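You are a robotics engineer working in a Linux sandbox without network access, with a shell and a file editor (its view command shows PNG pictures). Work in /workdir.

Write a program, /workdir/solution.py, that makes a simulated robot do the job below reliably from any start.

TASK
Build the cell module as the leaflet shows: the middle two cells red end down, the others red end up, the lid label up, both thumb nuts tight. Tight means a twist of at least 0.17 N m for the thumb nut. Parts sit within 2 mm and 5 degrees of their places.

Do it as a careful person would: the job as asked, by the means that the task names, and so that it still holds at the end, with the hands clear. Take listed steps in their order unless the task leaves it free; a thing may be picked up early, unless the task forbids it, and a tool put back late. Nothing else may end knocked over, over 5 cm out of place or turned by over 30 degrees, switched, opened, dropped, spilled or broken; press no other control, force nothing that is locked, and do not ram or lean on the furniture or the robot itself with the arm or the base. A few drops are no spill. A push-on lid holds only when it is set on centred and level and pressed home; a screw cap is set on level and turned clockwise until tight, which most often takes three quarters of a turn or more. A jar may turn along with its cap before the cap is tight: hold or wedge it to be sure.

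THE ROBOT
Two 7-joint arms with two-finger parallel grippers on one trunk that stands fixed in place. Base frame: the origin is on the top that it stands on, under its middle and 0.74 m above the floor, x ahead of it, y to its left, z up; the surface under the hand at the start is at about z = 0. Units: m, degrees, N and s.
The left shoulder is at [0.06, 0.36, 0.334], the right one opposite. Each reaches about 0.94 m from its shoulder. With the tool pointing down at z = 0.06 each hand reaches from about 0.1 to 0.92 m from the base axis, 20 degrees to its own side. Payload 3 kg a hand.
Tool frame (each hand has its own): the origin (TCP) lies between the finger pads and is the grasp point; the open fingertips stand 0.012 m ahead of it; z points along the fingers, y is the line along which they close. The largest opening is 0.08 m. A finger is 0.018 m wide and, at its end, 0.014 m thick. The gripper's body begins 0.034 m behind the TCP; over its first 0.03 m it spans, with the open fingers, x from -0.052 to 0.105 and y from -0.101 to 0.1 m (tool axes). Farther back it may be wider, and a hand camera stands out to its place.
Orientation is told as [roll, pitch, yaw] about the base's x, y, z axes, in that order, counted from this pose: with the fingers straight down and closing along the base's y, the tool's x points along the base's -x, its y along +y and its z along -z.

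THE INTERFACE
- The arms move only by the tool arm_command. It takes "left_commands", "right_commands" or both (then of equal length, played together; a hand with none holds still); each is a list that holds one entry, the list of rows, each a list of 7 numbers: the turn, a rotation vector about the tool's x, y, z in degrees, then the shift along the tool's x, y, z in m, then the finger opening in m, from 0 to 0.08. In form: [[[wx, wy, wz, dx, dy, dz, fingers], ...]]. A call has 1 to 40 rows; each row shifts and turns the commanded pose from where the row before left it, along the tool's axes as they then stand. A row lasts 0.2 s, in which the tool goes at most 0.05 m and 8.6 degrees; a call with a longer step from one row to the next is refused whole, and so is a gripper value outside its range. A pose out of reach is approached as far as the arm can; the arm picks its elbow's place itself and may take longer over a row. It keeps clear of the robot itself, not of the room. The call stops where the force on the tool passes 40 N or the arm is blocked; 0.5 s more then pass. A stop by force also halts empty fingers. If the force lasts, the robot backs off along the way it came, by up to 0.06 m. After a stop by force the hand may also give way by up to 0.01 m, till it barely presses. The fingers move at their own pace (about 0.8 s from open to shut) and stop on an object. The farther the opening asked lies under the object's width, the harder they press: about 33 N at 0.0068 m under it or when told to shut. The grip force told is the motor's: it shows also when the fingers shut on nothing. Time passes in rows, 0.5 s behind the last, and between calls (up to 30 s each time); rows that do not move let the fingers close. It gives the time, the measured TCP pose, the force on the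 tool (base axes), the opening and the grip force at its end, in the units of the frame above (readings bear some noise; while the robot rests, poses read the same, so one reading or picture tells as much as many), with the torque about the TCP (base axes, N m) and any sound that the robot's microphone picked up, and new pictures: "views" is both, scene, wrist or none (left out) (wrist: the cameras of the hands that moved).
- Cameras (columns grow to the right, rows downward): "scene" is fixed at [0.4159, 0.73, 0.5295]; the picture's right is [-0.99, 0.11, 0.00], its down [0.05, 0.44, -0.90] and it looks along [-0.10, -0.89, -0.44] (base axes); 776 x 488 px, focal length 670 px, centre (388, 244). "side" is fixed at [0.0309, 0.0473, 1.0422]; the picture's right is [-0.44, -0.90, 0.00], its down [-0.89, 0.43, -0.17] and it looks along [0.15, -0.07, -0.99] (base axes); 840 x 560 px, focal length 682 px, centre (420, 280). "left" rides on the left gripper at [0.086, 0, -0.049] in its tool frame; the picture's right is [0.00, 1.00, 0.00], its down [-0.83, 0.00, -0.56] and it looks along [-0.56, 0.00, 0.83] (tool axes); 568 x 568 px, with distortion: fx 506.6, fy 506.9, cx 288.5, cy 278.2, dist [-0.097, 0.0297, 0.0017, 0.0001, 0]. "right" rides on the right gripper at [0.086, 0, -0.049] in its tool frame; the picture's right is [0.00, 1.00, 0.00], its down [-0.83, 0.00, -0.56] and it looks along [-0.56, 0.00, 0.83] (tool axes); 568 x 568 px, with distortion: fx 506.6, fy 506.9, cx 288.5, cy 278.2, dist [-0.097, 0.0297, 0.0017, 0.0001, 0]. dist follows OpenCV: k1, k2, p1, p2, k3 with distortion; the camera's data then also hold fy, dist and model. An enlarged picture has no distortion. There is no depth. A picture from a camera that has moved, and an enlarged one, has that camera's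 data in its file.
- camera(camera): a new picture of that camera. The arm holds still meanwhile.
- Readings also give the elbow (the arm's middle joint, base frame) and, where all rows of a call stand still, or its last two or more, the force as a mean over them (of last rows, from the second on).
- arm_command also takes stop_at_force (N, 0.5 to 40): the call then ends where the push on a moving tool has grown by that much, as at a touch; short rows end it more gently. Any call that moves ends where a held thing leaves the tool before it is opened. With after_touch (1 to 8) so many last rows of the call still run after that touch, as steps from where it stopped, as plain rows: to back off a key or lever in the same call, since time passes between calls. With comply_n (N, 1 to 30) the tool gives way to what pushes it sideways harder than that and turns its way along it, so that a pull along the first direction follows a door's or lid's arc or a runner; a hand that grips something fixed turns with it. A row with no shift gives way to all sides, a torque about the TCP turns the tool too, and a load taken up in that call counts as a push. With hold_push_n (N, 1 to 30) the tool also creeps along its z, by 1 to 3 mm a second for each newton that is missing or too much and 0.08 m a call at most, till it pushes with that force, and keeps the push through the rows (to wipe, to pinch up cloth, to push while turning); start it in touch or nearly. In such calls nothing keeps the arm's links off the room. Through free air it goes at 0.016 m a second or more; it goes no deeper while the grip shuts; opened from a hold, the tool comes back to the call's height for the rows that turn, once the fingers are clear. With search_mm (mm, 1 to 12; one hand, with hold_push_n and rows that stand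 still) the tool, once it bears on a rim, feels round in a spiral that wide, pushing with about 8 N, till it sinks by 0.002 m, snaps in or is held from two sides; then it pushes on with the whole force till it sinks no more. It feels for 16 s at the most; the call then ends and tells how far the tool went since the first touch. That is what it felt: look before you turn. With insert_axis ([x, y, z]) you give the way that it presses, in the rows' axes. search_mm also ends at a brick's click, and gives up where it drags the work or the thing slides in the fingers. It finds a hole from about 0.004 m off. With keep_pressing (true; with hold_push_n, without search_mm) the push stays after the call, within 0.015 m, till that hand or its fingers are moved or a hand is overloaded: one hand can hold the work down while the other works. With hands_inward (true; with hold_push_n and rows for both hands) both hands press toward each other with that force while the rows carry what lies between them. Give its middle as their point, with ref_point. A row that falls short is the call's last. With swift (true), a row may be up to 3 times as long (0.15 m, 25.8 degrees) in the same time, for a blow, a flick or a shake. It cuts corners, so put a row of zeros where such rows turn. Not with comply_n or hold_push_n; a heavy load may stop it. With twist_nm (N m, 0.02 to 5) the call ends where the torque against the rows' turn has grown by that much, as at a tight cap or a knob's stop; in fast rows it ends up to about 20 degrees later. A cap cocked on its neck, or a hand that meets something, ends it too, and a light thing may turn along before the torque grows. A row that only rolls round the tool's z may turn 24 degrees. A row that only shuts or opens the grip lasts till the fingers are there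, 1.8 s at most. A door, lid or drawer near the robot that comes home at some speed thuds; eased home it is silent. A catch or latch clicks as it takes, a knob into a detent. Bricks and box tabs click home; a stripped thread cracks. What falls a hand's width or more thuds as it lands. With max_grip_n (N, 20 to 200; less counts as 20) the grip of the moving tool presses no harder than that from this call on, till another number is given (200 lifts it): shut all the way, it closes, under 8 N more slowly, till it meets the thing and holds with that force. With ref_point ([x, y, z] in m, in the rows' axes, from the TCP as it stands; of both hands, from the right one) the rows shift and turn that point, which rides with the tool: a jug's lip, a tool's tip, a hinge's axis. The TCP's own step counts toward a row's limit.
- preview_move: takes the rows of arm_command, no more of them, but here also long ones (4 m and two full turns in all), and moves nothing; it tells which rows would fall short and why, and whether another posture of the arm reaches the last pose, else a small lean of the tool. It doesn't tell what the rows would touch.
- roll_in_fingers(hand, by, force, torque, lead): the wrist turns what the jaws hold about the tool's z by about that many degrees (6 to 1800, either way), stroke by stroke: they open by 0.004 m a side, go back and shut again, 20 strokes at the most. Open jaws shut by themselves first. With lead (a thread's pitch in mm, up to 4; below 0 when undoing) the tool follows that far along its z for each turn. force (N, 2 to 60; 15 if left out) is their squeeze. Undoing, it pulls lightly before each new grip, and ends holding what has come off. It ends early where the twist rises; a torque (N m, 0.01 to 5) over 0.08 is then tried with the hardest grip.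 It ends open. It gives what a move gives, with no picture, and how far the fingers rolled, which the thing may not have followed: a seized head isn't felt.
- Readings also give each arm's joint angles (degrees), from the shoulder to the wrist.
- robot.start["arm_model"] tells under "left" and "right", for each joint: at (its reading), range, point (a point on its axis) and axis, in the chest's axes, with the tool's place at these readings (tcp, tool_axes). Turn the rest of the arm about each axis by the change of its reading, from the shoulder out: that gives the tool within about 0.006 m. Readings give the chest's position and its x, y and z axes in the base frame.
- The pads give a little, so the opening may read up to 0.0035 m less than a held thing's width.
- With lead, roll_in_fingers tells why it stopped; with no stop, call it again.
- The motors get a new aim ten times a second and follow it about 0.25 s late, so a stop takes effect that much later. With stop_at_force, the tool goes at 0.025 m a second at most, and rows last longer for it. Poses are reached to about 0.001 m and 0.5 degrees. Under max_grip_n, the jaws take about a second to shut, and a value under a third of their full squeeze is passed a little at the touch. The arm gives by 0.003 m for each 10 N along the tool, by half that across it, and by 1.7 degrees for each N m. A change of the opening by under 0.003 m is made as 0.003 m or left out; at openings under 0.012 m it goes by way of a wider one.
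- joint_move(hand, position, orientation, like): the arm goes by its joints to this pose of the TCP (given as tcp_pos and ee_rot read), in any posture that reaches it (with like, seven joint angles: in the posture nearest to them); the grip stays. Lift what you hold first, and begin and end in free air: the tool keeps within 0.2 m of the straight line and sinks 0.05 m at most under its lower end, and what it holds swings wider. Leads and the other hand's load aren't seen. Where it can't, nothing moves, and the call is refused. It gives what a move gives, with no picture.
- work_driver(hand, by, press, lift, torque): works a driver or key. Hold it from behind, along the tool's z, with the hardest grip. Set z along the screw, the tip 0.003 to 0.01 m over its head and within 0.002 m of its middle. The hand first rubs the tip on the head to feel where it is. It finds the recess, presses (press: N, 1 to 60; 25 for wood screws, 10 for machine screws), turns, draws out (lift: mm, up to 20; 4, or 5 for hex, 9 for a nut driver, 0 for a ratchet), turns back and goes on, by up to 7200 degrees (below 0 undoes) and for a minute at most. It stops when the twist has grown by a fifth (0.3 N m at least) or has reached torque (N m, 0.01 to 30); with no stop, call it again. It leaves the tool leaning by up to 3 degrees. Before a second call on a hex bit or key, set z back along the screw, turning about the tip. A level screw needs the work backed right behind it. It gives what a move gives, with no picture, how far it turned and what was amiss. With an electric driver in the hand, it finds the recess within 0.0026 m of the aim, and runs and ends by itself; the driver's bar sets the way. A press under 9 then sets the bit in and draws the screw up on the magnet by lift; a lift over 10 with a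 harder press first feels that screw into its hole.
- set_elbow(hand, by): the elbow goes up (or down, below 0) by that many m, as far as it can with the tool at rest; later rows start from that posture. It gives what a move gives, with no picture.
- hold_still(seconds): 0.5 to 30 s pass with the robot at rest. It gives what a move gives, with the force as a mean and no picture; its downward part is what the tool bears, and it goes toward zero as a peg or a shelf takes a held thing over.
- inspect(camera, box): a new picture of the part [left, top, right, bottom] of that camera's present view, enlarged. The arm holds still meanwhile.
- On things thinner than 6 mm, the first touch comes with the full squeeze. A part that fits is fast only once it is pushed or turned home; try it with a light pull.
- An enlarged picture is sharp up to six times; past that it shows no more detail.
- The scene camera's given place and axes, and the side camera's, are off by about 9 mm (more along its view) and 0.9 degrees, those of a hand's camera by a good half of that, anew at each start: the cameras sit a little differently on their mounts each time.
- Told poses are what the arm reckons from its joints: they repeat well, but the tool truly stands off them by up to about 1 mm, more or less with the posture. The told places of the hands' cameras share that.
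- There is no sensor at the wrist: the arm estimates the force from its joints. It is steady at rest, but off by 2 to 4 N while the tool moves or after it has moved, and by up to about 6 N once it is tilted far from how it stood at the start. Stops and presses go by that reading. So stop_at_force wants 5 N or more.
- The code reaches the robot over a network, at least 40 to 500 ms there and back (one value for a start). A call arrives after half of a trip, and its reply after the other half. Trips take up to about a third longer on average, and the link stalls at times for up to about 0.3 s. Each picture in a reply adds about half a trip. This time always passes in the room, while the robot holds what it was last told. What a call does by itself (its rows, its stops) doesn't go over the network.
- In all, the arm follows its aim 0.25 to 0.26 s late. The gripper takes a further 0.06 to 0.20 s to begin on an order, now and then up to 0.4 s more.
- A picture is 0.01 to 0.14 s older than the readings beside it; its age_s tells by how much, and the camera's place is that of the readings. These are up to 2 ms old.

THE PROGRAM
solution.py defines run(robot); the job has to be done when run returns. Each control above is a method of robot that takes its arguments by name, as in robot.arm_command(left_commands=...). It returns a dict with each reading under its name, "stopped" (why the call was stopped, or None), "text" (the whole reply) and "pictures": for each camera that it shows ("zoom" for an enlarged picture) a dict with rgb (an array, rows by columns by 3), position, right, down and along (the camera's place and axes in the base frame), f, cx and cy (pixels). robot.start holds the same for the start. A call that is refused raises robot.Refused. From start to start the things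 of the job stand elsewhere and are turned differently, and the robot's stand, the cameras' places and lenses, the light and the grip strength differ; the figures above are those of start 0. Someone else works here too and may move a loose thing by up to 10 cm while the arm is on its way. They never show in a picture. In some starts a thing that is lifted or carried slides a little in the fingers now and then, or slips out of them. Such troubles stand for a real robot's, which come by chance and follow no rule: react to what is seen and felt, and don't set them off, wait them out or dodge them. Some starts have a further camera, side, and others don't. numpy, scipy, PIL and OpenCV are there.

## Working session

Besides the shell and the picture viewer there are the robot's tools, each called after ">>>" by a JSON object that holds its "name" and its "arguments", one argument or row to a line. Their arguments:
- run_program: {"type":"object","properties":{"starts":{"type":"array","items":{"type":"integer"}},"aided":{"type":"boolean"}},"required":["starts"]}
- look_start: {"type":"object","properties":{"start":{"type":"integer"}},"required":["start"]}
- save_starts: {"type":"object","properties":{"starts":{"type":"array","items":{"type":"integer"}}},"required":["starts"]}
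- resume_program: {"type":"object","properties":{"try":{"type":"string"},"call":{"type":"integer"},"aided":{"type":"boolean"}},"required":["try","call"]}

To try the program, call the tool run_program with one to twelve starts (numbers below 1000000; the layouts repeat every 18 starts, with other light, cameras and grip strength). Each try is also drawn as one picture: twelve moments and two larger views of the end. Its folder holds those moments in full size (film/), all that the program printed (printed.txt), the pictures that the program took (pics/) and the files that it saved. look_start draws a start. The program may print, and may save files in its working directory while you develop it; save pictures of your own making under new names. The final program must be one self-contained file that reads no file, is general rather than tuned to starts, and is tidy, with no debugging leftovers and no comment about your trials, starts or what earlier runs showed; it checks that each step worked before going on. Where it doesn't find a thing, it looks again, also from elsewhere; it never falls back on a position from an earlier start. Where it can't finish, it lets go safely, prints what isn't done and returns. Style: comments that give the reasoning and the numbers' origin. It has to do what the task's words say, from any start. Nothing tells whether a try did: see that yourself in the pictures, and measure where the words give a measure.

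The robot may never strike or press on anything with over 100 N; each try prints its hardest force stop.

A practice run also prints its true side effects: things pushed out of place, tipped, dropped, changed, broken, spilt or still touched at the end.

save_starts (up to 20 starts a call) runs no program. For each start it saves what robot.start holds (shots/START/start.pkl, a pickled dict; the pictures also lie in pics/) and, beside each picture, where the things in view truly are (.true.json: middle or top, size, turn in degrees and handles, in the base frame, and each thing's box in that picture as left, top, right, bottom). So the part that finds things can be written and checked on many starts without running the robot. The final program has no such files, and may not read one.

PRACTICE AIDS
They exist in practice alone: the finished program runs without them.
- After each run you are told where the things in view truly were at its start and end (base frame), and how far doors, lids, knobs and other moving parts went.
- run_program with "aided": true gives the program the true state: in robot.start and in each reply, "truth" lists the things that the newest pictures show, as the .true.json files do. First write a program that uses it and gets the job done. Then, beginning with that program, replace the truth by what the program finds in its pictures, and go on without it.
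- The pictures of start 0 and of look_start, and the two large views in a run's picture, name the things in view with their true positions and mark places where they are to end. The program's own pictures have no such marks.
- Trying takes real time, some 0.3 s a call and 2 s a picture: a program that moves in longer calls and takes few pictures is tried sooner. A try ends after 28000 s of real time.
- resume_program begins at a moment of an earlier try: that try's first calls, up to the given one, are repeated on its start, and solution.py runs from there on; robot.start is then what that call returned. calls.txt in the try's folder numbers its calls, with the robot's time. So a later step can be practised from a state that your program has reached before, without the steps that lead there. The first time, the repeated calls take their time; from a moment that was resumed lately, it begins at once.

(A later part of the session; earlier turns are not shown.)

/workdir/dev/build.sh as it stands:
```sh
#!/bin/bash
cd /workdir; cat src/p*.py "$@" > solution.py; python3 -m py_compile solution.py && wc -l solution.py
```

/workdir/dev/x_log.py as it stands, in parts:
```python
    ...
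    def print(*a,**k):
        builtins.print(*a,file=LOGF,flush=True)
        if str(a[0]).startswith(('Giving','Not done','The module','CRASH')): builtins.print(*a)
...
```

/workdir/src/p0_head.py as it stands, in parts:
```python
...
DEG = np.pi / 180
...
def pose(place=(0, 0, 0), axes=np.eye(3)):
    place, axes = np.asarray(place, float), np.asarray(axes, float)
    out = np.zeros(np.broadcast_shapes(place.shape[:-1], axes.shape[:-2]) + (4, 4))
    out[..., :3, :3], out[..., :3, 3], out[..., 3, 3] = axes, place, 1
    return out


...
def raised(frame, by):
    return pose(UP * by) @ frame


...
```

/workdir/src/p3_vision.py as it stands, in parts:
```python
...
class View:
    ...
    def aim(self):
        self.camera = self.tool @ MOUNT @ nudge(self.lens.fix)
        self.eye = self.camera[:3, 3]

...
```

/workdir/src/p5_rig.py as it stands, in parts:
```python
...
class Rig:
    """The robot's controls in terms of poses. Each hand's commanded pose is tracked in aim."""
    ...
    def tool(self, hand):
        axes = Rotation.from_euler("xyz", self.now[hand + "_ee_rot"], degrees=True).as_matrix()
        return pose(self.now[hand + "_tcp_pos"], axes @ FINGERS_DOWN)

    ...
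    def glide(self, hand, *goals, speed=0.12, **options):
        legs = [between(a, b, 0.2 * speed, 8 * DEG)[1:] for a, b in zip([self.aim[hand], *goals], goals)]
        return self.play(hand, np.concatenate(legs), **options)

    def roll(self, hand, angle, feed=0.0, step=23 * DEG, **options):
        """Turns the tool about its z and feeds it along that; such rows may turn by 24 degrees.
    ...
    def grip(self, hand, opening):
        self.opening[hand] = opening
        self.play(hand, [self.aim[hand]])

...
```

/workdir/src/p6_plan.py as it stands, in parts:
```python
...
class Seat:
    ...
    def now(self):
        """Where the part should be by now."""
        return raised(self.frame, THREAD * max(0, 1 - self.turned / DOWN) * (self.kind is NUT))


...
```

```bash
cd /workdir; head -60 runs/023_start24/log.txt | cut -c1-150 | grep -v "stopped in"; for r in 017 018 019 020 021 022 024 025; do echo "== $r"; cut -c1-170 runs/${r}_start24/printed.txt | head -24; done
```

```text
      path left 4
[1143|29] survey ['right', 'left'] case(244,81) nut(387,-12) ['(-4.1,-3.0,-2.1)', '(1.2,5.7,-0.7)']
[1143|29] TIGHTEN nut 1 case -85.4
[1166|30]   case (244.4,81.0) -85.4  err(0.4,-0.0,-0.1) tilt 0 dyaw 0.6
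[1170|30] STRADDLE nut 1 left yaw -61 lean 0 q[4, -44, -74, -170, -65, 132, 97] sweep 48 case (-86.0, [0.244, 0.081]) rel [136.0]
[1170|30] HOLD right yaw 95 lean -35 q[-28, 33, 68, -149, -109, 181, 91] 0.07 cost 4.9
[1189|30]   wind 0.12 False sum 2128 case (-86.0, [0.244, 0.081]) rel [4.0]
[1195|30]   wind 0.12 False sum 2145 case (-86.0, [0.244, 0.081]) rel [21.0]
[1202|30]   wind 0.12 False sum 2182 case (-86.0, [0.244, 0.081]) rel [58.0]
[1208|30]   wind 0.12 False sum 2230 case (-86.0, [0.244, 0.081]) rel [104.0]
[1214|30]   wind 0.12 False sum 2249 case (-86.0, [0.244, 0.081]) rel [120.0]
[1219|30]   wind 0.12 False sum 2251 case (-86.0, [0.244, 0.081]) rel [122.0]
      path right 5
nut: nut 1 does not come tight; trying again
[1234|31] TIGHTEN nut 1 case -85.4
[1236|32]   case (244.3,80.7) -85.4  err(0.3,-0.3,-0.3) tilt 0 dyaw 0.6
[1240|32] STRADDLE nut 1 left yaw -61 lean 0 q[4, -44, -74, -170, -65, 133, 97] sweep 48 case (-86.0, [0.244, 0.081]) rel [122.0]
[1240|32] HOLD right yaw 95 lean -35 q[-28, 33, 68, -149, -109, 181, 91] 0.07 cost 4.9
[1257|32]   wind 0.12 False sum 2254 case (-86.0, [0.244, 0.081]) rel [123.0]
[1262|32]   wind 0.12 False sum 2258 case (-86.0, [0.244, 0.081]) rel [124.0]
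[1268|32]   wind 0.12 False sum 2264 case (-86.0, [0.244, 0.081]) rel [126.0]
[1273|32]   wind 0.12 False sum 2276 case (-86.0, [0.244, 0.081]) rel [132.0]
[1280|32]   wind 0.12 False sum 2324 case (-86.0, [0.244, 0.081]) rel [166.0]
[1285|32]   wind 0.12 False sum 2343 case (-86.0, [0.244, 0.081]) rel [3.0]
      path right 4
nut: nut 1 does not come tight; trying again
[1299|33] TIGHTEN nut 1 case -85.4
[1302|34]   case (244.2,80.6) -85.4  err(0.2,-0.4,-0.5) tilt 0 dyaw 0.6
[1306|34] STRADDLE nut 1 left yaw -61 lean 0 q[4, -44, -74, -170, -65, 133, 97] sweep 48 case (-86.0, [0.244, 0.081]) rel [2.0]
[1306|34] HOLD right yaw 95 lean -35 q[-28, 33, 68, -149, -109, 181, 91] 0.07 cost 4.9
[1324|34]   wind 0.12 False sum 2344 case (-85.0, [0.244, 0.081]) rel [2.0]
[1329|34]   wind 0.12 False sum 2345 case (-86.0, [0.244, 0.081]) rel [177.0]
[1335|34]   wind 0.12 False sum 2379 case (-86.0, [0.244, 0.081]) rel [13.0]
[1340|34]   wind 0.12 False sum 2385 case (-86.0, [0.244, 0.081]) rel [17.0]
[1345|34]   wind 0.12 False sum 2388 case (-86.0, [0.244, 0.081]) rel [14.0]
[1351|34]   wind 0.12 False sum 2405 case (-86.0, [0.244, 0.081]) rel [24.0]
      path right 5
nut: nut 1 does not come tight; trying again
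[1364|35] TIGHTEN nut 1 case -85.4
[1367|35]   case (244.0,80.5) -85.4  err(-0.0,-0.5,-0.7) tilt 0 dyaw 0.6
[1370|35] STRADDLE nut 1 left yaw -61 lean 0 q[4, -44, -74, -170, -65, 133, 97] sweep 48 case (-86.0, [0.244, 0.081]) rel [23.0]
[1370|35] HOLD right yaw 95 lean -35 q[-28, 33, 68, -149, -109, 181, 91] 0.07 cost 4.9
      path right 6
[1389|36]   wind 0.12 False sum 2407 case (-85.0, [0.244, 0.081]) rel [24.0]
== 017
case (-86.0, [0.244, 0.081]) rel [316.0] [0.2413 0.1293 0.1119]
free 60 w 23.9 z 112.0 [-0. -0. -1.] [-2 -2 -2 -3 -1] sd 0.005 spring 0.00 case (-86.0, [0.245, 0.081]) rel [16.0]
free 15 w 23.9 z 111.4 [ 3.  0. -0.] [-2 -1  2  2  2] sd 0.007 spring 0.00 case (-85.0, [0.244, 0.081]) rel [32.0]
free 15 w 24.2 z 111.3 [ 0. -2. -1.] [ -8  -7 -10  -5  -7] sd 0.006 spring 0.00 case (-86.0, [0.244, 0.081]) rel [46.0]
free 15 w 23.6 z 112.6 [ 2. -0.  3.] [13  8  7  8  9] sd 0.007 spring 0.01 case (-85.0, [0.244, 0.081]) rel [59.0]
free 15 w 23.9 z 112.0 [ 0. -1. -0.] [ 0 -3 -1  1  1] sd 0.012 spring 0.00 case (-86.0, [0.245, 0.081]) rel [71.0]
free 15 w 23.9 z 111.8 [ 1. -1. -0.] [ 7  1  1  2 -1] sd 0.010 spring -0.00 case (-86.0, [0.245, 0.081]) rel [72.0]
free 15 w 23.9 z 111.8 [0. 1. 1.] [ 2  0  0 -1 -1] sd 0.008 spring 0.00 case (-86.0, [0.245, 0.081]) rel [73.0]
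free 40 w 23.9 z 111.7 [ 1. -1. -1.] [ 3 -1 -3  0 -1] sd 0.012 spring 0.00 case (-86.0, [0.245, 0.081]) rel [77.0]
free 40 w 23.9 z 111.5 [ 1. -1. -0.] [ 2 -2  0  4  3] sd 0.004 spring -0.01 case (-86.0, [0.245, 0.081]) rel [77.0]
clock: 1147.0
left_tcp_pos: [0.3935, 0.36, 0.6504]
left_ee_rot: [-0.2, -0.1, 0.0]
left_ft_force: [0.2, -1.1, 1.4]
left_torque: [0.13, 0.03, -0.08]
left_opening: 0.0611
left_grip_force: 0.1
left_joint angles: [0.1, -30.1, -0.1, 100.2, 0.1, 109.9, 0.0]
left_elbow: [-0.0269, 0.3601, 0.6491]
right_tcp_p
  pressed 0.1186 [0.3, -5.2, 20.0]
   None
face 20 w 17.7 z 118.6 [ 5. -1. 20.] [11 12  8  8  8] case (-86.0, [0.244, 0.082]) rel [77.0]
  pressed 0.1181 [-1.6, -6.2, 29.8]
== 018
up ['109.0/-0.5', '109.0/-0.5', '109.3/-2.7', '110.6/-1.1', '110.8/-2.6', '112.1/-6.5', '113.1/-6.9', '114.4/-7.4', '114.4/-7.2'] 114.3/-0.5
down ['114.2/-0.4', '114.2/1.3', '114.2/3.8', '114.2/6.1', '114.1/8.5', '113.6/9.4', '112.8/10.4', '112.8/12.8', '112.7/15.1'] 112.8/-0.8
roll 0.17 ['fingers rolled: 180.0', 'strokes: 2'] None case (-90.0, [0.25, 0.084]) rel [77.0] 1078.5 [0.253, 0.1347, 0.1086] [-0.2, 0.1, 45.2] 0.0381
roll 0.25 ['fingers rolled: 180.0', 'strokes: 3'] None case [] rel [165.0] 1099.5 [0.2503, 0.1323, 0.1082] [-0.1, -0.1, 44.9] 0.0381
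roll 0.4 ['fingers rolled: 180.0', 'strokes: 3'] None case [] rel [159.0] 1119.6 [0.2552, 0.1297, 0.1086] [-0.1, 0.0, 44.9] 0.0384
== 019
0 10- 8- 6S 8- 6S 8- 6- 4S 6S 8- 6- 4- 2- 2S 4- 2- 2S 4S 6- 4- 2S 4- 2- 2- case (-86.0, [0.245, 0.081]) rel [76.0]
1 20S 22- 20S 22- 20S 22- 20- 18S 20- 18S 20- 18S 20- 18S 20S 22S 24- 22S 24S 26- 24- 22- 20S 22- case (-100.0, [0.236, 0.083]) rel [83.0]
== 020
112 1.5 8 24.2>24.2 F2>0 z110.6 | 24.2>24.2 F3>1 z110.8 | 24.2>24.2 F2>-0 z110.9 | 23.6>23.6 F4>4 z112.7 case (-86.0, [0.245, 0.081]) rel [77.0]
112 1.5 23 24.2>24.2 F1>-0 z110.7 | 24.2>24.2 F5>3 z112.5 | 23.9>23.9 F4>3 z112.6 | 23.9>23.9 F5>4 z112.5 case (-86.0, [0.245, 0.081]) rel [79.0]
109.5 1.5 8 24.2>24.2 F2>1 z108.0 | 24.2>24.5 F2>-1 z108.4 | 24.2>23.2 F4>0 z108.5 | 23.9>0.0 F2>-1 z108.4 case (-95.0, [0.258, 0.087]) rel [80.0]
109.5 1.5 23 0.0>0.0 F2>-0 z108.0 | 0.0>0.0 F-0>-0 z108.3 | 0.0>0.0 F-0>1 z108.4 | 0.0>0.0 F-2>-0 z108.2 case (-111.0, [0.255, 0.104]) rel [79.0]
108 1.5 8 0.0>0.0 F-1>-1 z106.6 | 0.0>0.0 F-1>0 z106.5 | 0.0>0.0 F0>-1 z106.7 | 0.0>0.0 F-1>0 z106.9 case (-112.0, [0.254, 0.106]) rel [80.0]
108 1.5 23 0.0>0.0 F-0>-1 z106.6 | 0.0>0.0 F0>-1 z106.8 | 0.0>0.0 F-0>-1 z106.8 | 0.0>0.0 F-2>-0 z106.9 case (-112.0, [0.254, 0.106]) rel [80.0]
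109 2.5 23 0.0>0.0 F0>0 z106.9 | 0.0>0.0 F-1>-0 z106.8 | 0.0>0.0 F-1>-1 z106.8 | 0.0>0.0 F-0>0 z107.0 case (-112.0, [0.254, 0.106]) rel [80.0]
110 3.5 23 0.0>0.0 F1>-0 z106.4 | 0.0>0.0 F-1>0 z106.9 | 0.0>0.0 F0>1 z106.8 | 0.0>0.0 F0>-0 z106.3 case (-112.0, [0.254, 0.106]) rel [80.0]
114 1.5 23 0.0>0.0 F-0>-0 z112.8 | 0.0>0.0 F-0>0 z113.0 | 0.0>0.0 F0>0 z113.0 | 0.0>0.0 F0>0 z112.6 case (-112.0, [0.254, 0.106]) rel [80.0]
== 021
CRASH ry: _run(robot)
         ~~~~^^^^^^^
  File "solution.py", line 2165, in run
    job = Job(robot)
  File "solution.py", line 1552, in __init__
    self.lenses = {hand: Lens(robot.start["pictures"][hand]) for hand in HANDS}
                              ~~~~~~~~~~~~~~~~~~~~~~~^^^^^^
KeyError: 'left'

== 022
CRASH ry: _run(robot)
         ~~~~^^^^^^^
  File "solution.py", line 2165, in run
    job = Job(robot)
  File "solution.py", line 1552, in __init__
    self.lenses = {hand: Lens(robot.start["pictures"][hand]) for hand in HANDS}
                              ~~~~~~~~~~~~~~~~~~~~~~~^^^^^^
KeyError: 'left'

== 024
20.7 0.0539 [0.2403 0.1297 0.1101]
free 21.3 w 24.2>24.2 [ 2 -1  2] [ 1 -2  1] -0.02 case (-86.0, [0.244, 0.081]) rel [4.0] 
free 20.7 w 24.2>24.2 [ 0 -1  2] [-1 -1  2] 0.01 case (-86.0, [0.244, 0.081]) rel [52.0] 
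free 21.0 w 24.2>23.9 [-1 -1  2] [-1 -2  2] 0.17 case (-86.0, [0.244, 0.081]) rel [75.0] 
free 21.0 w 23.9>23.9 [0 2 2] [-1 -1  1] 0.13 case (-86.0, [0.244, 0.081]) rel [76.0] 
held 20.7 w 23.9>23.9 [ 0 -1  0] [0 0 3] 0.02 case (-86.0, [0.244, 0.081]) rel [123.0] 
held 21.2 w 23.9>23.9 [0 0 2] [-1 -1  3] 0.13 case (-86.0, [0.244, 0.081]) rel [166.0] 
held 21.0 w 23.9>23.6 [-1  0  1] [0 0 3] 0.09 case (-86.0, [0.244, 0.081]) rel [209.0] 
held 21.0 w 23.9>24.2 [1 0 0] [ 0 -1  1] -0.06 case (-86.0, [0.244, 0.081]) rel [221.0] 
held 21.0 w 24.2>24.2 [ 0 -1  0] [ 0 -2  1] 0.07 case (-86.0, [0.244, 0.081]) rel [228.0] 
held 21.0 w 24.2>24.2 [ 0 -1  2] [ 0 -2  3] 0.09 case (-86.0, [0.244, 0.081]) rel [233.0] 
== 025
0 [('case', 0.051, 0, [0.0, 0.103]), ('late', 0.078, 0, [0.074, 0.082]), (' lid', 0.088, 0, [0.082, 0.094])] [0.2487, 0.0322, 0.0896] [-0.1, -35.0, 94.7] [-0.3, 0.5, 0.0]
free 81]) rel [4.0];free 1]) rel [52.0];free 1]) rel [75.0];
a [('case', 0.051, 0, [0.0, 0.103]), ('late', 0.078, 0, [0.074, 0.082]), (' lid', 0.088, 0, [0.082, 0.094])] [0.2487, 0.0322, 0.0896] [-0.1, -35.0, 94.7] [-0.3, 0.4, -0.1
b [('case', 0.051, 0, [0.0, 0.103]), ('late', 0.078, 0, [0.074, 0.083]), (' lid', 0.088, 1, [0.082, 0.095])] [0.2486, 0.0322, 0.0899] [-0.1, -34.9, 94.7] [-0.3, 1.0, -0.2
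held ]) rel [122.0];
free ]) rel [122.0];free ]) rel [122.0];
c [('case', 0.051, 0, [0.0, 0.103]), ('late', 0.078, 0, [0.074, 0.082]), (' lid', 0.088, 0, [0.082, 0.094])] [0.2485, 0.0322, 0.0898] [-0.1, -34.9, 94.7] [-0.4, 0.5, -0.4
held ]) rel [166.0];held ]) rel [209.0];held ]) rel [226.0];held ]) rel [228.0];
d [('case', 0.051, 0, [0.0, 0.103]), ('late', 0.078, 1, [0.073, 0.083]), (' lid', 0.088, 1, [0.081, 0.095])] [0.2481, 0.0321, 0.0903] [0.1, -34.8, 94.6] [-0.5, -0.2, 4.3]
e [('case', 0.051, 0, [0.0, 0.103]), ('late', 0.078, 0, [0.074, 0.082]), (' lid', 0.088, 0, [0.082, 0.094])] [0.2481, 0.0321, 0.0903] [0.1, -34.8, 94.6] [-0.6, -0.3, 0.0]
free ]) rel [228.0];
```

```bash
cd /workdir; cat dev/x_h1.py dev/ed.py; cat src/p3*; grep -n "CLUTTER" src/*
```

```text
REL=1
def build(self):
    rig=self.rig; rig.opening['right']=.0314; self.rise('right')
    self.filled=self.seats[:9]; self.done=self.seats[:8]; self.seats.pop(); self.seats[8].turned=DOWN-80*DEG
    self.scene.build_up(self.filled); self.scene.bearing=-86*DEG
    self.insist(self.survey,'survey')
    self.insist(lambda:self.tighten(self.seats[8]),'nut')
    self.done.append(self.seats[8])
Job.build=build
TWISTS=[(0.12,6),(0.16,6),(0.2,6),(0.25,6),(0.25,4)]
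import glob
def sub(old,new,n=1):
    hits=[p for p in sorted(glob.glob('/workdir/src/p*.py')) if old in open(p).read()]
    assert len(hits)==1,(old[:80],hits)
    s=open(hits[0]).read(); assert s.count(old)==n,(old[:80],s.count(old)); open(hits[0],'w').write(s.replace(old,new))
def method(name,new,indent='    '):
    """replace a def (with its body) by new text"""
    import re
    pat=re.compile(r'^'+indent+r'def '+name+r'\(.*?(?=\n\n'+(indent+r'(?:def |@|# ---)|\n\n\n|\n?\Z' if indent else r'\n|\n?\Z')+')',re.S|re.M)
    hits=[p for p in sorted(glob.glob('/workdir/src/p*.py')) if pat.search(open(p).read())]
    assert len(hits)==1,(name,hits)
    s=open(hits[0]).read(); assert len(pat.findall(s))==1,name
    open(hits[0],'w').write(pat.sub(lambda m:new.strip('\n'),s))


# ---------------------------------------------------------------- pictures

# Where a hand's camera should sit in the tool frame; the true mount is fitted as a correction to it.
MOUNT = pose((0.086, 0, -0.0488), Rotation.from_euler("xyz", [-34.2, 0, 90], degrees=True).as_matrix())
MOUNT_SPREAD = np.array([0.005] * 3 + [0.7 * DEG] * 3)


class Lens:
    """What is learnt about one hand's camera: its mount and the colour that it gives the table."""

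    def __init__(self, picture):
        self.fix, self.wood = np.zeros(6), None
        self.matrix = np.array([[picture["f"], 0, picture["cx"]], [0, picture["fy"], picture["cy"]], [0, 0, 1]])
        self.dist = np.array(picture["dist"], float)
        self.size = np.array(picture["rgb"].shape[1::-1])

    def balance(self, views):
        """Takes the table's colour from views that show mostly table: the commonest warm tone."""
        tones = np.log(np.vstack([view.smooth[::6, ::6].reshape(-1, 3) for view in views]) + 4)
        tones = tones[(tones[:, 0] - tones[:, 2] > 0.25) & (tones[:, 1] > 4)]
        for _ in range(3):
            self.wood = np.median(tones, 0)
            tones = tones[np.ptp(tones - self.wood, axis=1) < 0.12]


class View:
    def __init__(self, picture, tool, opening, lens):
        self.lens, self.rgb = lens, picture["rgb"]
        # The picture's axes are told more finely than the tool's.
        axes = Rotation.from_matrix(np.stack([picture[k] for k in ("right", "down", "along")], 1)).as_matrix()
        self.tool = pose(tool[:3, 3], axes @ MOUNT[:3, :3].T)
        self.fingers = Thing(make_fingers(opening), self.tool)
        self.smooth = cv2.GaussianBlur(self.rgb.astype(np.float32), (0, 0), 0.8)
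        self.aim()

    @cached_property
    def colours(self):
        """Each pixel's colour class. Hues are log ratios against the table's, so light and cast drop out.

        The borders run midway between the clouds that the parts' pixels make in that plane, where
        plain grey lies at (-0.18, 0.28) and the table, lit or in shadow, at (0, 0).
        """
        tones = np.log(self.smooth + 4) - self.lens.wood
        red, blue, light = tones[..., 0] - tones[..., 1], tones[..., 2] - tones[..., 1], tones[..., :2].mean(2)
        aside, cool = red + 0.65 * blue, blue - red
        rules = {ANY: self.smooth[..., :2].min(2) > 245,      # glare on metal
                 RED: aside > 0.35,
                 GREEN: (aside < -0.22) & (red < -0.28),
                 ORANGE: (red > 0.18 - 0.18 * blue) & (blue < -0.1),
                 BRASS: (blue < -0.3 - 1.5 * red) & (blue < -0.1),
                 GREY: (cool > 0.16) | (cool > -0.15) & (light < -1.25)}
        # In the darkest places the hue is mere grain.
        return np.where(light < -2.1, GREY, np.select(list(rules.values()), list(rules), WOOD)).astype(np.uint8)

    def aim(self):
        self.camera = self.tool @ MOUNT @ nudge(self.lens.fix)
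        self.eye = self.camera[:3, 3]

    def project(self, points, camera=None):
        camera = self.camera if camera is None else camera
        seen = (points - camera[:3, 3]) @ camera[:3, :3]
        x, y = np.moveaxis(np.clip(seen[..., :2] / np.maximum(seen[..., 2:], 1e-3), -1, 1), -1, 0)
        k1, k2, p1, p2, k3 = self.lens.dist
        r = x * x + y * y
        gain = 1 + r * (k1 + r * (k2 + r * k3))
        bent = np.stack([x * gain + 2 * p1 * x * y + p2 * (r + 2 * x * x),
                         y * gain + p1 * (r + 2 * y * y) + 2 * p2 * x * y], -1)
        return bent * np.diag(self.lens.matrix)[:2] + self.lens.matrix[:2, 2]

    def shows(self, pixels, border=0):
        return ((pixels >= border) & (pixels <= self.lens.size - 1 - border)).all(-1)

    def rays(self, pixels):
        flat = cv2.undistortPoints(np.reshape(pixels, (-1, 1, 2)).astype(float), self.lens.matrix, self.lens.dist)
        return unit(np.c_[flat[:, 0], np.ones(len(flat))]) @ self.camera[:3, :3].T

    def scale(self, point):
        """Pixels to the metre at a point."""
        return self.lens.matrix[0, 0] / max(0.02, (point - self.eye) @ self.camera[:3, 2])

    def ground(self, pixels, height):
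        """Where the rays through these pixels come down to a height."""
        rays = self.rays(pixels)
        return self.eye + rays * ((height - self.eye[2]) / np.minimum(rays[..., 2:], -0.05))

    def depth(self, rays, things, grow=0.0):
        """How far each ray goes till it meets a finger or one of the things."""
        out = np.full(len(rays), np.inf)
        for thing in [self.fingers, *things]:
            way, reach = thing.place - self.eye, thing.kind.radius + grow
            near = way @ way - (rays @ way) ** 2 < reach ** 2
            if near.any():
                out[near] = np.minimum(out[near], thing.cast(self.eye, rays[near], grow)[0])
        return out

    def find_edges(self, thing, others, reach):
        """Looks within reach pixels across each visible edge of a thing for the sharpest change of colour.

        Gives the edge points in the thing's frame, their normals in the picture, the pixels found,
        and how many points were looked for.
        """
        own, tangents = thing.outline(self.eye)
        points = apply(thing.frame, own)
        pixels, ways = self.project(points), points - self.eye
        along = unit(self.project(apply(thing.frame, own + 1e-4 * tangents)) - pixels)
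        # A bevel's inner edge lies up to 2.5 mm deep in its body, which has no bevels.
        front = np.minimum(thing.cast(self.eye, unit(ways))[0] + 0.0025, self.depth(unit(ways), others, 0.001) + 0.001)
        keep = self.shows(pixels, reach + 3) & (front > np.linalg.norm(ways, axis=1))
        own, pixels, along = own[keep], pixels[keep], along[keep]
        normals = along[:, ::-1] * (1, -1)
        # Two edges that run side by side within 3 pixels blur into one.
        gaps = pixels[:, None] - pixels
        twins = ((np.abs(along @ along.T) > 0.95) & (np.abs((gaps * normals).sum(-1)) < 3)
                 & (np.abs((gaps * along).sum(-1)) < 8) & (np.abs(own[:, None, 2] - own[:, 2]) > 0.004)
                 & (np.abs(tangents[keep, 2]) < 0.5)).any(1)
        own, pixels, along, normals = own[~twins], pixels[~twins], along[~twins], normals[~twins]
        if not len(own):
            return own, normals, pixels, 0
        steps = np.arange(-reach - 1, reach + 1.01, 0.5)
        profile = 0
        for aside in (-1.5, 0, 1.5):
            at = ((pixels + aside * along)[:, None] + steps[:, None] * normals[:, None]).astype(np.float32)
            profile = profile + cv2.remap(self.smooth, at[..., 0], at[..., 1], cv2.INTER_LINEAR) / 3
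        # The grain grows with the root of the brightness, so slopes are measured against that.
        slope = np.linalg.norm(profile[:, 2:] - profile[:, :-2], axis=2) / np.sqrt(profile[:, 1:-1].mean(2) + 10)
        best = (slope[:, 1:-1] * np.exp(-0.5 * (steps[2:-2] / reach) ** 2)).argmax(1)
        a, b, c = (slope[np.arange(len(best)), best + k] for k in range(3))
        found = (b >= a) & (b >= c) & (b > 0.5)
        offset = steps[best + 2] + 0.25 * (a - c) / np.minimum(a - 2 * b + c, -1e-6)
        return own[found], normals[found], (pixels + offset[:, None] * normals)[found], len(own)

    def match(self, thing, others, reach=0.0):
        """Slides a thing level by up to reach, to where the colours in and round its outline agree best."""
        corners = self.project(apply(thing.frame, thing.kind.corners))
        step = max(1, int(np.sqrt(np.ptp(corners, axis=0).prod()) / 26))
        low, high = corners.min(0).astype(int) - 2 * step, corners.max(0).astype(int) + 3 * step
        grid = np.stack(np.meshgrid(*map(np.arange, low, high, (step, step))), -1)
        pixels = grid.reshape(-1, 2)
        rays = self.rays(pixels)
        depth, colour = thing.cast(self.eye, rays)
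        inside = np.isfinite(depth)
        around = cv2.dilate(inside.reshape(grid.shape[:2]).astype(np.uint8), np.ones((5, 5))).ravel() > 0
        if is_upright_cell(thing):      # its foot may be hidden in the block
            inside &= self.eye[2] + np.where(inside, depth, 0) * rays[:, 2] > 0.026
        alike = [other for other in others if other.kind.colour == thing.kind.colour]
        free = (self.shows(pixels) & np.isinf(self.depth(rays, alike, 0.002))
                & ~(self.depth(rays, [other for other in others if other not in alike]) < depth))
        seen, around = inside & free, around & np.isinf(depth) & self.shows(pixels)
        around &= np.isinf(self.depth(rays, [other for other in others if other.kind is not BLOCK], 0.002))
        if seen.sum() < 15:
            return Match(thing, 0, 0, 0)
        span = np.unique(np.round(np.linspace(-1, 1, 15) * reach * self.scale(thing.place)).astype(int))
        shifts = np.stack(np.meshgrid(span, span), -1).reshape(-1, 1, 2)

        def colours_at(chosen):
            u, v = np.clip(pixels[chosen] + shifts, 0, self.lens.size - 1).T
            return self.colours[v, u]

        # Small patches, such as a cell's end, count for more than their area.
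        patches = [seen & (colour == c) for c in range(ANY)]
        shares = [np.isin(colours_at(patch), (c, ANY) if c in (BRASS, GREY) else c).sum(0) / max(1, patch.sum())
                  for c, patch in enumerate(patches)]
        agree = np.average(shares, 0, [np.sqrt(patch.sum()) + 1e-9 for patch in patches])
        outside = colours_at(around)
        score = agree * (1 - (outside == thing.kind.colour).sum(0) / max(20, around.sum()))
        best = (score - 1e-4 * np.abs(shifts).sum((1, 2))).argmax()
        middle = apply(thing.frame, thing.kind.corners).mean(0)
        before, after = self.ground(self.project(middle) + np.array([(0, 0), shifts[best, 0]]), middle[2])
        return Match(thing.at(pose(after - before) @ thing.frame), score[best], seen.sum() / inside.sum(),
                     (outside[:, best] == WOOD).sum() / max(1, around.sum()))


@dataclass
class Match:
    thing: Thing
    score: float             # how well the colours agree, 0 to 1
    seen: float              # the share of the thing that is in sight
    on_table: float          # the share of its surroundings that looks like table
    support: float = 0.0     # the share of its edges that were found


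def is_upright_cell(thing):
    return thing.kind is CELL and abs(thing.frame[2, 2]) > 0.9


def spins_freely(thing):
    return thing.kind.is_round and abs(thing.frame[2, 2]) > 0.9


def refine(views, thing, others, spread, reaches=(5, 3, 2), about=None, sightings=None):
    """Fits a thing's pose to its edges. Gives the thing so placed and the share of its edges that fit.

    spread tells how far it is likely to be off, as shifts along the axes of the frame about, and turns
    round them. Given where it seems to be in each view (sightings), the camera's mount is fitted too.
    """
    lens, calibrate = views[0].lens, sightings is not None
    spread = np.r_[spread, MOUNT_SPREAD if calibrate else []]
    x = np.r_[np.zeros(6), lens.fix if calibrate else []]
    about = pose(thing.place) if about is None else about

    def placed(x):
        return about @ nudge(x[:6]) @ inv(about) @ thing.frame

    def misses(x):
        frame, mount = placed(x), MOUNT @ nudge(x[6:] if calibrate else lens.fix)
        return np.concatenate([((view.project(apply(frame, own), view.tool @ mount) - pixels) * normals).sum(1)
                               for view, (own, normals, pixels, _) in zip(views, edges)])

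    for reach in reaches:
        guesses, sightings = sightings or [thing.at(placed(x))] * len(views), None
        edges = [view.find_edges(guess, others, reach) for view, guess in zip(views, guesses)]
        miss = misses(x)
        slopes = np.stack([(misses(x + step) - miss) / 1e-6 for step in 1e-6 * np.eye(len(x))], 1)
        change = np.zeros(len(x))
        for scale in (np.inf, reach / 2, reach / 3, reach / 4, reach / 4):
            weights = 1 / (1 + ((miss + slopes @ change) / scale) ** 2)
            normal = slopes.T * weights @ slopes + np.diag(spread ** -2.0)
            change = -np.linalg.solve(normal, slopes.T @ (weights * miss) + x / spread ** 2)
        x = x + change
        if calibrate:
            lens.fix = x[6:]
            for view in views:
                view.aim()
    support = (np.abs(misses(x)) < 1).sum() / max(10, sum(count for *_, count in edges))
    return thing.at(placed(x)), support
src/p1_arm.py:173:CLUTTER = 0.115      # all loose things lie lower: the posts, the tallest, reach 0.1025
src/p1_arm.py:243:                aloft = self.gap(q[batch], at_tool, [table(CLUTTER)])
src/p1_arm.py:256:            solids = [table(CLUTTER - berth)]
src/p6_plan.py:127:    rise = CLUTTER + 0.01 - min(low, apply(tool @ load.frame, load.kind.corners)[:, 2].min())
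```

```bash
cd /workdir; cat src/p2*; cat dev/mock.py
```

```text
# ---------------------------------------------------------------- the parts' shapes

WOOD, GREEN, RED, ORANGE, BRASS, GREY, ANY = range(7)      # grey takes in black, white and steel
MM = 0.001
FLIP = turn(0, np.pi)


class Kind:
    """A part's shape in its own frame. The builders take mm, as measured in calibrated close-ups.

    width: what the fingers close on.
    bodies: boxes and upright cylinders, as centre, half sizes, whether round, and colour.
    edges: points on its edges, as place, tangent, outward way, and how squarely that must face the eye.
    rods: upright cylinders whose outlines make further edges, as x, y, radius, low and high.
    """

    def __init__(self, name, colour=ANY, width=0.0, is_round=False):
        self.name, self.colour, self.width, self.is_round = name, colour, width * MM, is_round
        self.bodies, self.edges, self.rods = np.zeros((0, 8)), np.zeros((0, 11)), []
        self.held = self

    def in_fingers(self):
        """A copy to draw the edges on that count while it is held. A round outline mirrors what is near,
        and so misleads as to the distance."""
        self.held = copy.copy(self)
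        self.held.edges, self.held.rods = np.zeros((0, 11)), []
        return self.held

    def add(self, bodies):
        self.bodies = np.vstack([self.bodies, bodies])
        centres, halves = self.bodies[:, :3], self.bodies[:, 3:6]
        self.corners = np.array(list(itertools.product(*zip((centres - halves).min(0), (centres + halves).max(0)))))
        self.radius = np.linalg.norm(self.corners, axis=1).max()

    def body(self, x, y, length, width, low, high, colour, is_round=False):
        sizes = np.array([x, y, (low + high) / 2, length / 2, width / 2, (high - low) / 2]) * MM
        self.add([[*sizes, is_round, colour]])

    def barrel(self, x, y, radius, low, high, colour):
        self.body(x, y, 2 * radius, 2 * radius, low, high, colour, True)

    def line(self, a, b):
        a, b = np.array([a, b], float) * MM
        count = int(np.linalg.norm(b - a) / 0.005) + 2
        points = np.linspace(a, b, 2 * count + 1)[1::2]
        self.edges = np.vstack([self.edges, np.c_[points, np.tile([*unit(b - a), 0, 0, 0, -1, 1], (count, 1))]])

    def rectangle(self, x, length, width, *heights):
        corners = np.array([(1, 1), (-1, 1), (-1, -1), (1, -1)]) * (length / 2, width / 2) + (x, 0)
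        for a, b in zip(corners, np.roll(corners, 1, 0)):
            for z in heights:
                self.line((*a, z), (*b, z))
            if np.ptp(heights) > 20:
                self.line((*a, min(heights)), (*a, max(heights)))

    def ring(self, x, y, radius, z, facing=(-1, 1)):
        count = 12 if radius < 6 else 24
        axes = turn(2, np.arange(count) * 2 * np.pi / count)
        points = ((x, y, z) + radius * axes[..., 0]) * MM
        self.edges = np.vstack([self.edges, np.c_[points, axes[..., 1], axes[..., 0], np.tile(facing, (count, 1))]])

    def rod(self, x, y, radius, low, high):
        self.rods.append(np.array([x, y, radius, low, high]) * MM)

    def carrying(self, other, seat):
        """This shape with another one on it. A slab hides most of it, and so lends it edges and colour."""
        both = copy.copy(self)
        both.held = both
        both.add(np.c_[apply(seat, other.bodies[:, :3]), other.bodies[:, 3:]])
        if not other.is_round:
            both.edges = np.vstack([self.edges, np.c_[apply(seat, other.edges[:, :3]), other.edges[:, 3:]]])
            both.colour, both.width = other.colour, other.width
        return both


POST_X = (-49, 49)
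POCKETS = [(x, y) for x in (0, -25, 25) for y in (-12.5, 12.5)]      # the middle two come first
HOLES = [(x, y) for x in (-50, 0, 50) for y in (-25, 25)]            # of the block that cells come in


def make_case():
    kind = Kind("case", GREY, 10.8)
    kind.body(0, 0, 116, 54, 0, 43.5, GREY)
    kind.rectangle(0, 116, 54, 0, 43.5)
    for x, y in POCKETS:
        # Of a pocket's bevelled mouth, the outer edge shows on the near side and the inner on the far.
        kind.ring(x, y, 11.55, 43.5, (0.3, 1))
        kind.ring(x, y, 10.7, 42.5, (-1, -0.2))
    for x in POST_X:
        kind.barrel(x, 0, 5.4, 43.5, 73.5, GREY)
        kind.barrel(x, 0, 3, 73.5, 102.5, GREY)
        kind.rod(x, 0, 5.4, 46, 72)
        kind.rod(x, 0, 3, 79, 100)
        kind.ring(x, 0, 2, 102.5)
    return kind


def make_slab(name, colour, height, marks):
    kind = Kind(name, colour, 54)
    kind.body(0, 0, 116, 54, 0, height, colour)
    kind.rectangle(0, 116, 54, 0, height)
    for x in POST_X:
        kind.ring(x, 0, 3.5, height)
    for x, length, width in marks:
        kind.body(x, 0, length, width, height - 1, height + 0.1, GREY)
        kind.rectangle(x, length, width, height)
    return kind


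def make_cell():
    """Its origin is its middle and z points to the red end."""
    kind = Kind("cell", GREEN, 21, True)
    kind.barrel(0, 0, 10.5, -33.8, 27, GREEN)
    kind.barrel(0, 0, 10.5, 27, 33.8, RED)
    kind.barrel(0, 0, 4, 33, 35, ANY)
    kind.barrel(0, 0, 8.5, -35, -33, GREY)
    kind.rod(0, 0, 10.5, -31, 31)
    kind.ring(0, 0, 4, 35)
    kind.ring(0, 0, 8.5, -35)
    kind.ring(0, 0, 10.5, 27, (0.2, 1))
    for z in (-33.5, 33.5):
        kind.ring(0, 0, 10.5, z, (-1, 0))
    held = kind.in_fingers()
    for radius, z in ((10.5, -33.6), (10.5, 27), (10.5, 33.5), (8.5, -35), (4, 35)):
        held.ring(0, 0, radius, z, (0 if radius > 10 else -1, 1))
    return kind


def make_nut():
    kind = Kind("nut", BRASS, 24.4, True)
    kind.barrel(0, 0, 12.2, 2.7, 13, BRASS)
    kind.barrel(0, 0, 3.8, 0, 13.1, ANY)
    kind.ring(0, 0, 3.8, 13)
    kind.ring(0, 0, 12.2, 12.3)
    kind.ring(0, 0, 11.7, 2.9, (0.2, 1))
    held = kind.in_fingers()
    held.ring(0, 0, 3.8, 13)
    held.ring(0, 0, 11.6, 13)
    held.ring(0, 0, 11.6, 3.5, (0.2, 1))
    return kind


def make_block():
    kind = Kind("block", WOOD)
    kind.body(0, 0, 150, 96, 0, 24, WOOD)
    kind.rectangle(0, 150, 96, 0, 24)
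    for x, y in HOLES:
        kind.ring(x, y, 12.5, 24)
    return kind


def make_fingers(opening):
    kind = Kind("fingers")
    for side in (-1, 1):
        kind.body(0, side * (opening / MM / 2 + 15), 20, 30, -34, 12.5, ANY)
    return kind


CASE, CELL, NUT, BLOCK = make_case(), make_cell(), make_nut(), make_block()
PLATE = make_slab("plate", ORANGE, 8, [(x, 16, 44) for x in (-25, 0, 25)])
LID = make_slab("lid", GREY, 12, [(0, 66, 40)])
SLABS = (PLATE, LID)


@dataclass(eq=False)
class Thing:
    kind: Kind
    frame: np.ndarray
    error: float = 1.0       # how far off its place may be
    trust: float = 0.0       # grows with each picture that bears it out

    @property
    def place(self):
        return self.frame[:3, 3]

    def at(self, frame):
        return Thing(self.kind, frame)

    def seen_from(self, tool):
        return self.at(inv(tool) @ self.frame)

    def distance(self, points):
        """From points to its surface, less a margin for how well its place is known."""
        out = np.linalg.norm(points - self.place, axis=1) - self.kind.radius
        near, bodies = out < 0.09, self.kind.bodies[:, None]
        own = np.abs((points[near] - self.place) @ self.frame[:3, :3] - bodies[..., :3])
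        own[..., :2] = np.where(bodies[..., 6:7] > 0, np.hypot(own[..., :1], own[..., 1:2]) * (1, 0), own[..., :2])
        out[near] = np.linalg.norm(np.maximum(own - bodies[..., 3:6], 0), axis=2).min(0)
        return out - min(self.error, 0.008) / 2

    def cast(self, eye, rays, grow=0.0):
        """How far each ray goes till it meets this thing (inf if it never does), and the colour there."""
        bodies, axes = self.kind.bodies, self.frame[:3, :3]
        start = (eye - self.place) @ axes - bodies[:, None, :3]
        ways, half = rays @ axes + 1e-9, bodies[:, None, 3:6] + grow
        a, b = (-half - start) / ways, (half - start) / ways
        near, far = np.minimum(a, b).max(-1), np.maximum(a, b).min(-1)
        level = (ways[:, :2] ** 2).sum(-1)
        middle = -(start[..., :2] * ways[:, :2]).sum(-1) / level
        span = np.sqrt(np.maximum(0, middle ** 2 - ((start[..., :2] ** 2).sum(-1) - half[..., 0] ** 2) / level))
        span = np.where(bodies[:, 6:7] > 0, span, np.inf)
        near, far = np.maximum(near, middle - span), np.minimum(far, middle + span)
        near[(near >= far) | (far < 0)] = np.inf
        return near.min(0), bodies[near.argmin(0), 7].astype(int)

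    def outline(self, eye):
        """Points on the edges that face the eye, and their tangents, in the thing's own frame."""
        eye, edges = (eye - self.place) @ self.frame[:3, :3], self.kind.edges
        facing = (unit(eye - edges[:, :3]) * edges[:, 6:9]).sum(1)
        out = [edges[(facing >= edges[:, 9]) & (facing <= edges[:, 10]), :6]]
        for x, y, radius, low, high in self.kind.rods:
            way = eye[:2] - (x, y)
            if np.hypot(*way) > 2.5 * radius:
                for side in (-1, 1):
                    angle = np.arctan2(way[1], way[0]) + side * np.arccos(radius / np.hypot(*way))
                    foot = (x + radius * np.cos(angle), y + radius * np.sin(angle))
                    out.append([(*foot, z, *UP) for z in np.arange(low, high + 1e-6, 0.003)])
        out = np.vstack(out)
        return out[:, :3], out[:, 3:]
# dry run of the planning on the true layouts: no pictures, the arms teleport
exec(open('/workdir/dev/lib.py').read())
WALL={0:-.62,1:-.62,2:-.62,3:-.62,4:-.67,5:-.62,6:-.58,7:-.75,8:-.62,9:-.66,10:-.53,11:-.62,12:-.68,13:-.65,14:-.62,15:-.62,16:-.63,17:-1.05}
class MRoom:
    def __init__(s,k):
        t=[t for t in truth(k) if t['name']=='leaflet'][0]
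        F=pose(t['centre'][:2]+[0],turn(2,(t['yaw']+90)*DEG))@pose((-.0965,0,0),turn(1,30*DEG))
        s.solids=[box((0,-.22,0),(.14,.22,.32),.008,F),box((.68,-3,-1),(3,3,3),.015),box((-3,-3,-1),(3,WALL[k],3),.015),box((-3,.62,-1),(3,3,3),.015)]
        P=np.stack(np.meshgrid(np.arange(0,.68,.01),np.arange(-1.1,.7,.01),[0],indexing='ij'),-1).reshape(-1,3)
        s.points=P[least_gap(s.solids,P[:,None],np.zeros(1))>.05]
class MRig(Rig):
    def __init__(s,st):
        s.arms={h:Arm(h,st) for h in HANDS}; s.q={h:PARKS[0].copy() for h in HANDS}; s.aim={h:s.tool(h) for h in HANDS}; s.opening=dict.fromkeys(HANDS,.08); s.n=0
    def tool(s,h): return s.arms[h].frames(s.q[h])[-1]
    def joints(s,h): return s.q[h]
    def width(s,h): return s.opening[h] or (.054 if h!=s.job.busy else s.job.load.kind.width if s.job.load else NUT.width)
    def rest(s): pass

    def play(s,h,poses,**k):
        for p in poses: s.q[h]=s.arms[h].follow(s.q[h][None],p)[0]
        s.aim[h]=p
        if s.arms[h].slack(s.q[h])<0: say('LIMIT')
        if 'twist_nm' in k: return 'twist'
    def swing(s,h,path):
        s.q[h]=path[-1]; s.aim[h]=s.tool(h); s.n+=len(path)-1
OUT=[]
def say(x): OUT.append(x)
_p=print
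def print(x): say('<'+x[:60]+'>')
class MJob(Job):
    def __init__(s,k,edit=None):
        class R: start=start(k)
        Job.__init__(s,R); s.rig=MRig(R.start); s.rig.job=s; s.scene=Scene(s.rig.arms,MRoom(k)); s.choose=Chooser(s.rig,s.scene); s.hands=list(HANDS)
        T=[]
        for t in truth(k):
            if t['name'] in KINDS:
                x=true_thing(t); x.error=.003
                if x.kind is CELL and 60<t['tilt']<120: x.frame=pose(x.place,turn(2,t['yaw']*DEG)@LYING)
                if not any(o.kind is x.kind and np.linalg.norm(o.place-x.place)<.005 for o in T): T.append(x)
        if not any(x.kind is BLOCK for x in T): say('(noblock)')
        s.scene.things=T; s.last_seen['case']=np.array([.25,0,0])
        if edit: edit(s)
    def survey(s): return True
    def look(s,h): return None,None
    def see_case(s,v,h): return s.case()
    def sits(s,seat):
        if not s.observe(s.case().place+UP*.07,.2,SPINS[::2],np.array([-15,0,20])*DEG) and 0: say('noview')
        return True
    def take(s,t,st):
        w=st.work; lean=round(np.arcsin(np.clip(w[2,0],-1,1))/DEG); off=t.seen_from(w).place[0]*1e3
        say(st.hand[0]+':'+nm(t).replace('cell','')+('/%d'%lean if lean else '')+('@%.0f'%off if t.kind in SLABS and abs(off)>5 else '')); Job.take(s,t,st)
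    def drag(s,t,st,w): say('DRAG(%.0f,%.0f,%.0f)'%(*(w[-1]-w[0])[:2,3]*100,(heading(w[-1])-heading(w[0]))/DEG)); Job.drag(s,t,st,w)
    def push(s,t,st,w): say("PUSH%s(%.0f,%.0f)"%(st.hand[0],*w[:2,3]*100)); Job.push(s,t,st,w)
    def holding_case(s,st,sh): say('HOLD%s/%.0f/%.0f'%(st.hand[0],st.opening*1e3,np.arcsin(st.work[2,0])/DEG)); return Job.holding_case(s,st,sh)
    def set_down(s,st): say('SET'); Job.set_down(s,st)
_ex=Planner.explore
def ex(s,*a):
    t=time.time(); r=_ex(s,*a); say('x' if r else 'X'); return r
Planner.explore=ex
def go(k,edit=None):
    OUT.clear(); t0=time.time(); j=MJob(k,edit)
    try: j.build(); j.withdraw(); r='OK'
    except GiveUp as e: r='GIVEUP '+str(e)
    _p(k,r,'%.0fs'%(time.time()-t0),'jm',j.rig.n,' '.join(OUT)[-int(sys.argv[2]) if sys.argv[2:] and sys.argv[2].isdigit() else -420:],flush=True); return j
if __name__=='__main__':
    for k in eval(sys.argv[1]): go(k)
```

```bash
cd /workdir; cp -r src bak/src_025_helper; cat > dev/x_tw2.py <<'E'


def run(robot):
    rig=Rig(robot); h='right'; rig.opening[h]=.0314; S=[rig.aim[h]]; off=[None]
    def cam():
        T=robot.camera(camera=h)['truth']
        c=[t for t in T if t['name'] in('cell case','module lid')]; n=[t for t in T if t['name']=='thumb nut' and .09<t['centre'][2]<.11]
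        p=np.array(n[0]['centre'][:2]+[.111])
        if off[0] is None: off[0]=(S[0][:3,3]-p)*(1,1,0); print('off',off[0])
        S[0]=pose(p+off[0],S[0][:3,:3])
        return 'c%.0f n(%.0f,%.0f) r%.0f'%(c[0]['yaw'],p[0]*1e3,p[1]*1e3,(c[0]['yaw']-n[0]['yaw'])%180)
    print(cam())
    def stroke(n,ang,press,feed,step=16):
        print('ang',ang,'press',press,'feed',feed)
        for k in range(n):
            rig.glide(h,S[0]); rig.grip(h,0); rig.glide(h,raised(S[0],-press*1e-3)); z=rig.tool(h)[2,3]; F=rig.now[h+'_ft_force'][2]
            rig.roll(h,ang*DEG,feed*1e-3,step*DEG); z2=rig.tool(h)[2,3]; F2=rig.now[h+'_ft_force'][2]; rig.grip(h,.0314); rig.glide(h,S[0])
            print('  F%.0f>%.0f z%.1f>%.1f'%(F,F2,z*1e3,z2*1e3),cam(),flush=True)
    stroke(6,24,-2.5,0)
    stroke(4,40,3,2)
    stroke(4,40,1.5,1.5)
    stroke(4,40,1.5,1.5,8)
    stroke(4,40,.7,.7)
E
dev/build.sh dev/x_tw2.py
```

```text
2195 solution.py
```

>>> {"name": "resume_program", "arguments": {
  "try": "016_start24",
  "call": 461,
  "aided": true
}}

```text
start 24: the program ran to its end; ended at 1181 s after 155 calls; force stops 0; side effects: none; picture: runs/026_start24/film.png
truly, at the start (base frame, m): cell case middle [0.245, 0.081, 0.051], turned -86.0 degrees; battery cell middle [0.033, 0.161, 0.035], turned 161.0 degrees; battery cell middle [0.228, 0.259, 0.041], turned -92.0 degrees; battery cell middle [0.28, 0.307, 0.041], turned -92.0 degrees; battery cell middle [0.227, 0.209, 0.041], turned -92.0 degrees; battery cell middle [0.278, 0.257, 0.041], turned -92.0 degrees; battery cell middle [0.329, 0.057, 0.035], turned -39.0 degrees; contact plate middle [0.117, -0.201, 0.004], turned 147.0 degrees; module lid middle [0.297, -0.116, 0.006], turned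 -131.0 degrees; thumb nut middle [0.317, 0.131, 0.007], turned -9.0 degrees; thumb nut middle [0.387, -0.013, 0.007], turned 101.0 degrees; leaflet middle [0.519, -0.081, 0.133], turned -89.0 degrees; cell block middle [0.253, 0.258, 0.012], turned -92.0 degrees
truly, at the end (base frame, m): cell case middle [0.25, 0.085, 0.051], turned -95.0 degrees; battery cell middle [0.26, 0.059, 0.039], turned -1.0 degrees; battery cell middle [0.264, 0.108, 0.039], turned -142.0 degrees; battery cell middle [0.262, 0.083, 0.039], turned -142.0 degrees; contact plate middle [0.249, 0.085, 0.078], turned 85.0 degrees; module lid middle [0.249, 0.085, 0.088], turned -95.0 degrees; thumb nut middle [0.254, 0.133, 0.1], turned -176.0 degrees; thumb nut middle [0.387, -0.013, 0.007], turned 101.0 degrees; cell block middle [0.253, 0.257, 0.012], turned -92.0 degrees; leaflet middle [0.519, -0.081, 0.133], turned -89.0 degrees
off [ 0.0003 -0.0007  0.    ]
c-86 n(241,130) r136
ang 24 press -2.5 feed 0
  F-6>-5 z111.6>112.0 c-85 n(240,131) r160
  F-6>-5 z111.5>112.0 c-85 n(240,132) r4
  F-6>-6 z111.5>111.8 c-86 n(241,133) r27
  F-5>-6 z111.2>112.5 c-86 n(242,134) r50
  F-5>-3 z111.3>112.7 c-89 n(244,134) r60
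  F-7>-5 z111.8>112.7 c-90 n(246,134) r72
ang 40 press 3 feed 2
  F7>3 z110.7>107.4 c-91 n(246,134) r75
  F7>2 z111.0>107.4 c-91 n(246,134) r75
  F8>3 z110.8>107.9 c-91 n(247,134) r76
  F6>3 z111.1>107.8 c-91 n(247,134) r77
ang 40 press 1.5 feed 1.5
  F2>1 z111.1>108.8 c-91 n(248,134) r78
  F2>2 z111.2>108.8 c-92 n(248,134) r77
  F2>1 z110.4>108.8 c-92 n(249,134) r78
  F3>3 z111.4>109.3 c-92 n(249,134) r78
ang 40 press 1.5 feed 1.5
  F3>1 z110.7>109.0 c-92 n(249,134) r79
  F2>3 z110.8>108.8 c-92 n(250,134) r79
  F2>1 z110.7>109.0 c-93 n(251,134) r79
  F2>3 z110.5>108.6 c-93 n(251,134) r80
ang 40 press 0.7 feed 0.7
  F2>0 z111.2>110.0 c-93 n(251,134) r80
  F-0>-0 z110.7>110.0 c-93 n(252,134) r81
  F2>0 z110.8>110.0 c-94 n(253,134) r81
  F-1>1 z110.7>109.7 c-95 n(254,133) r81
```

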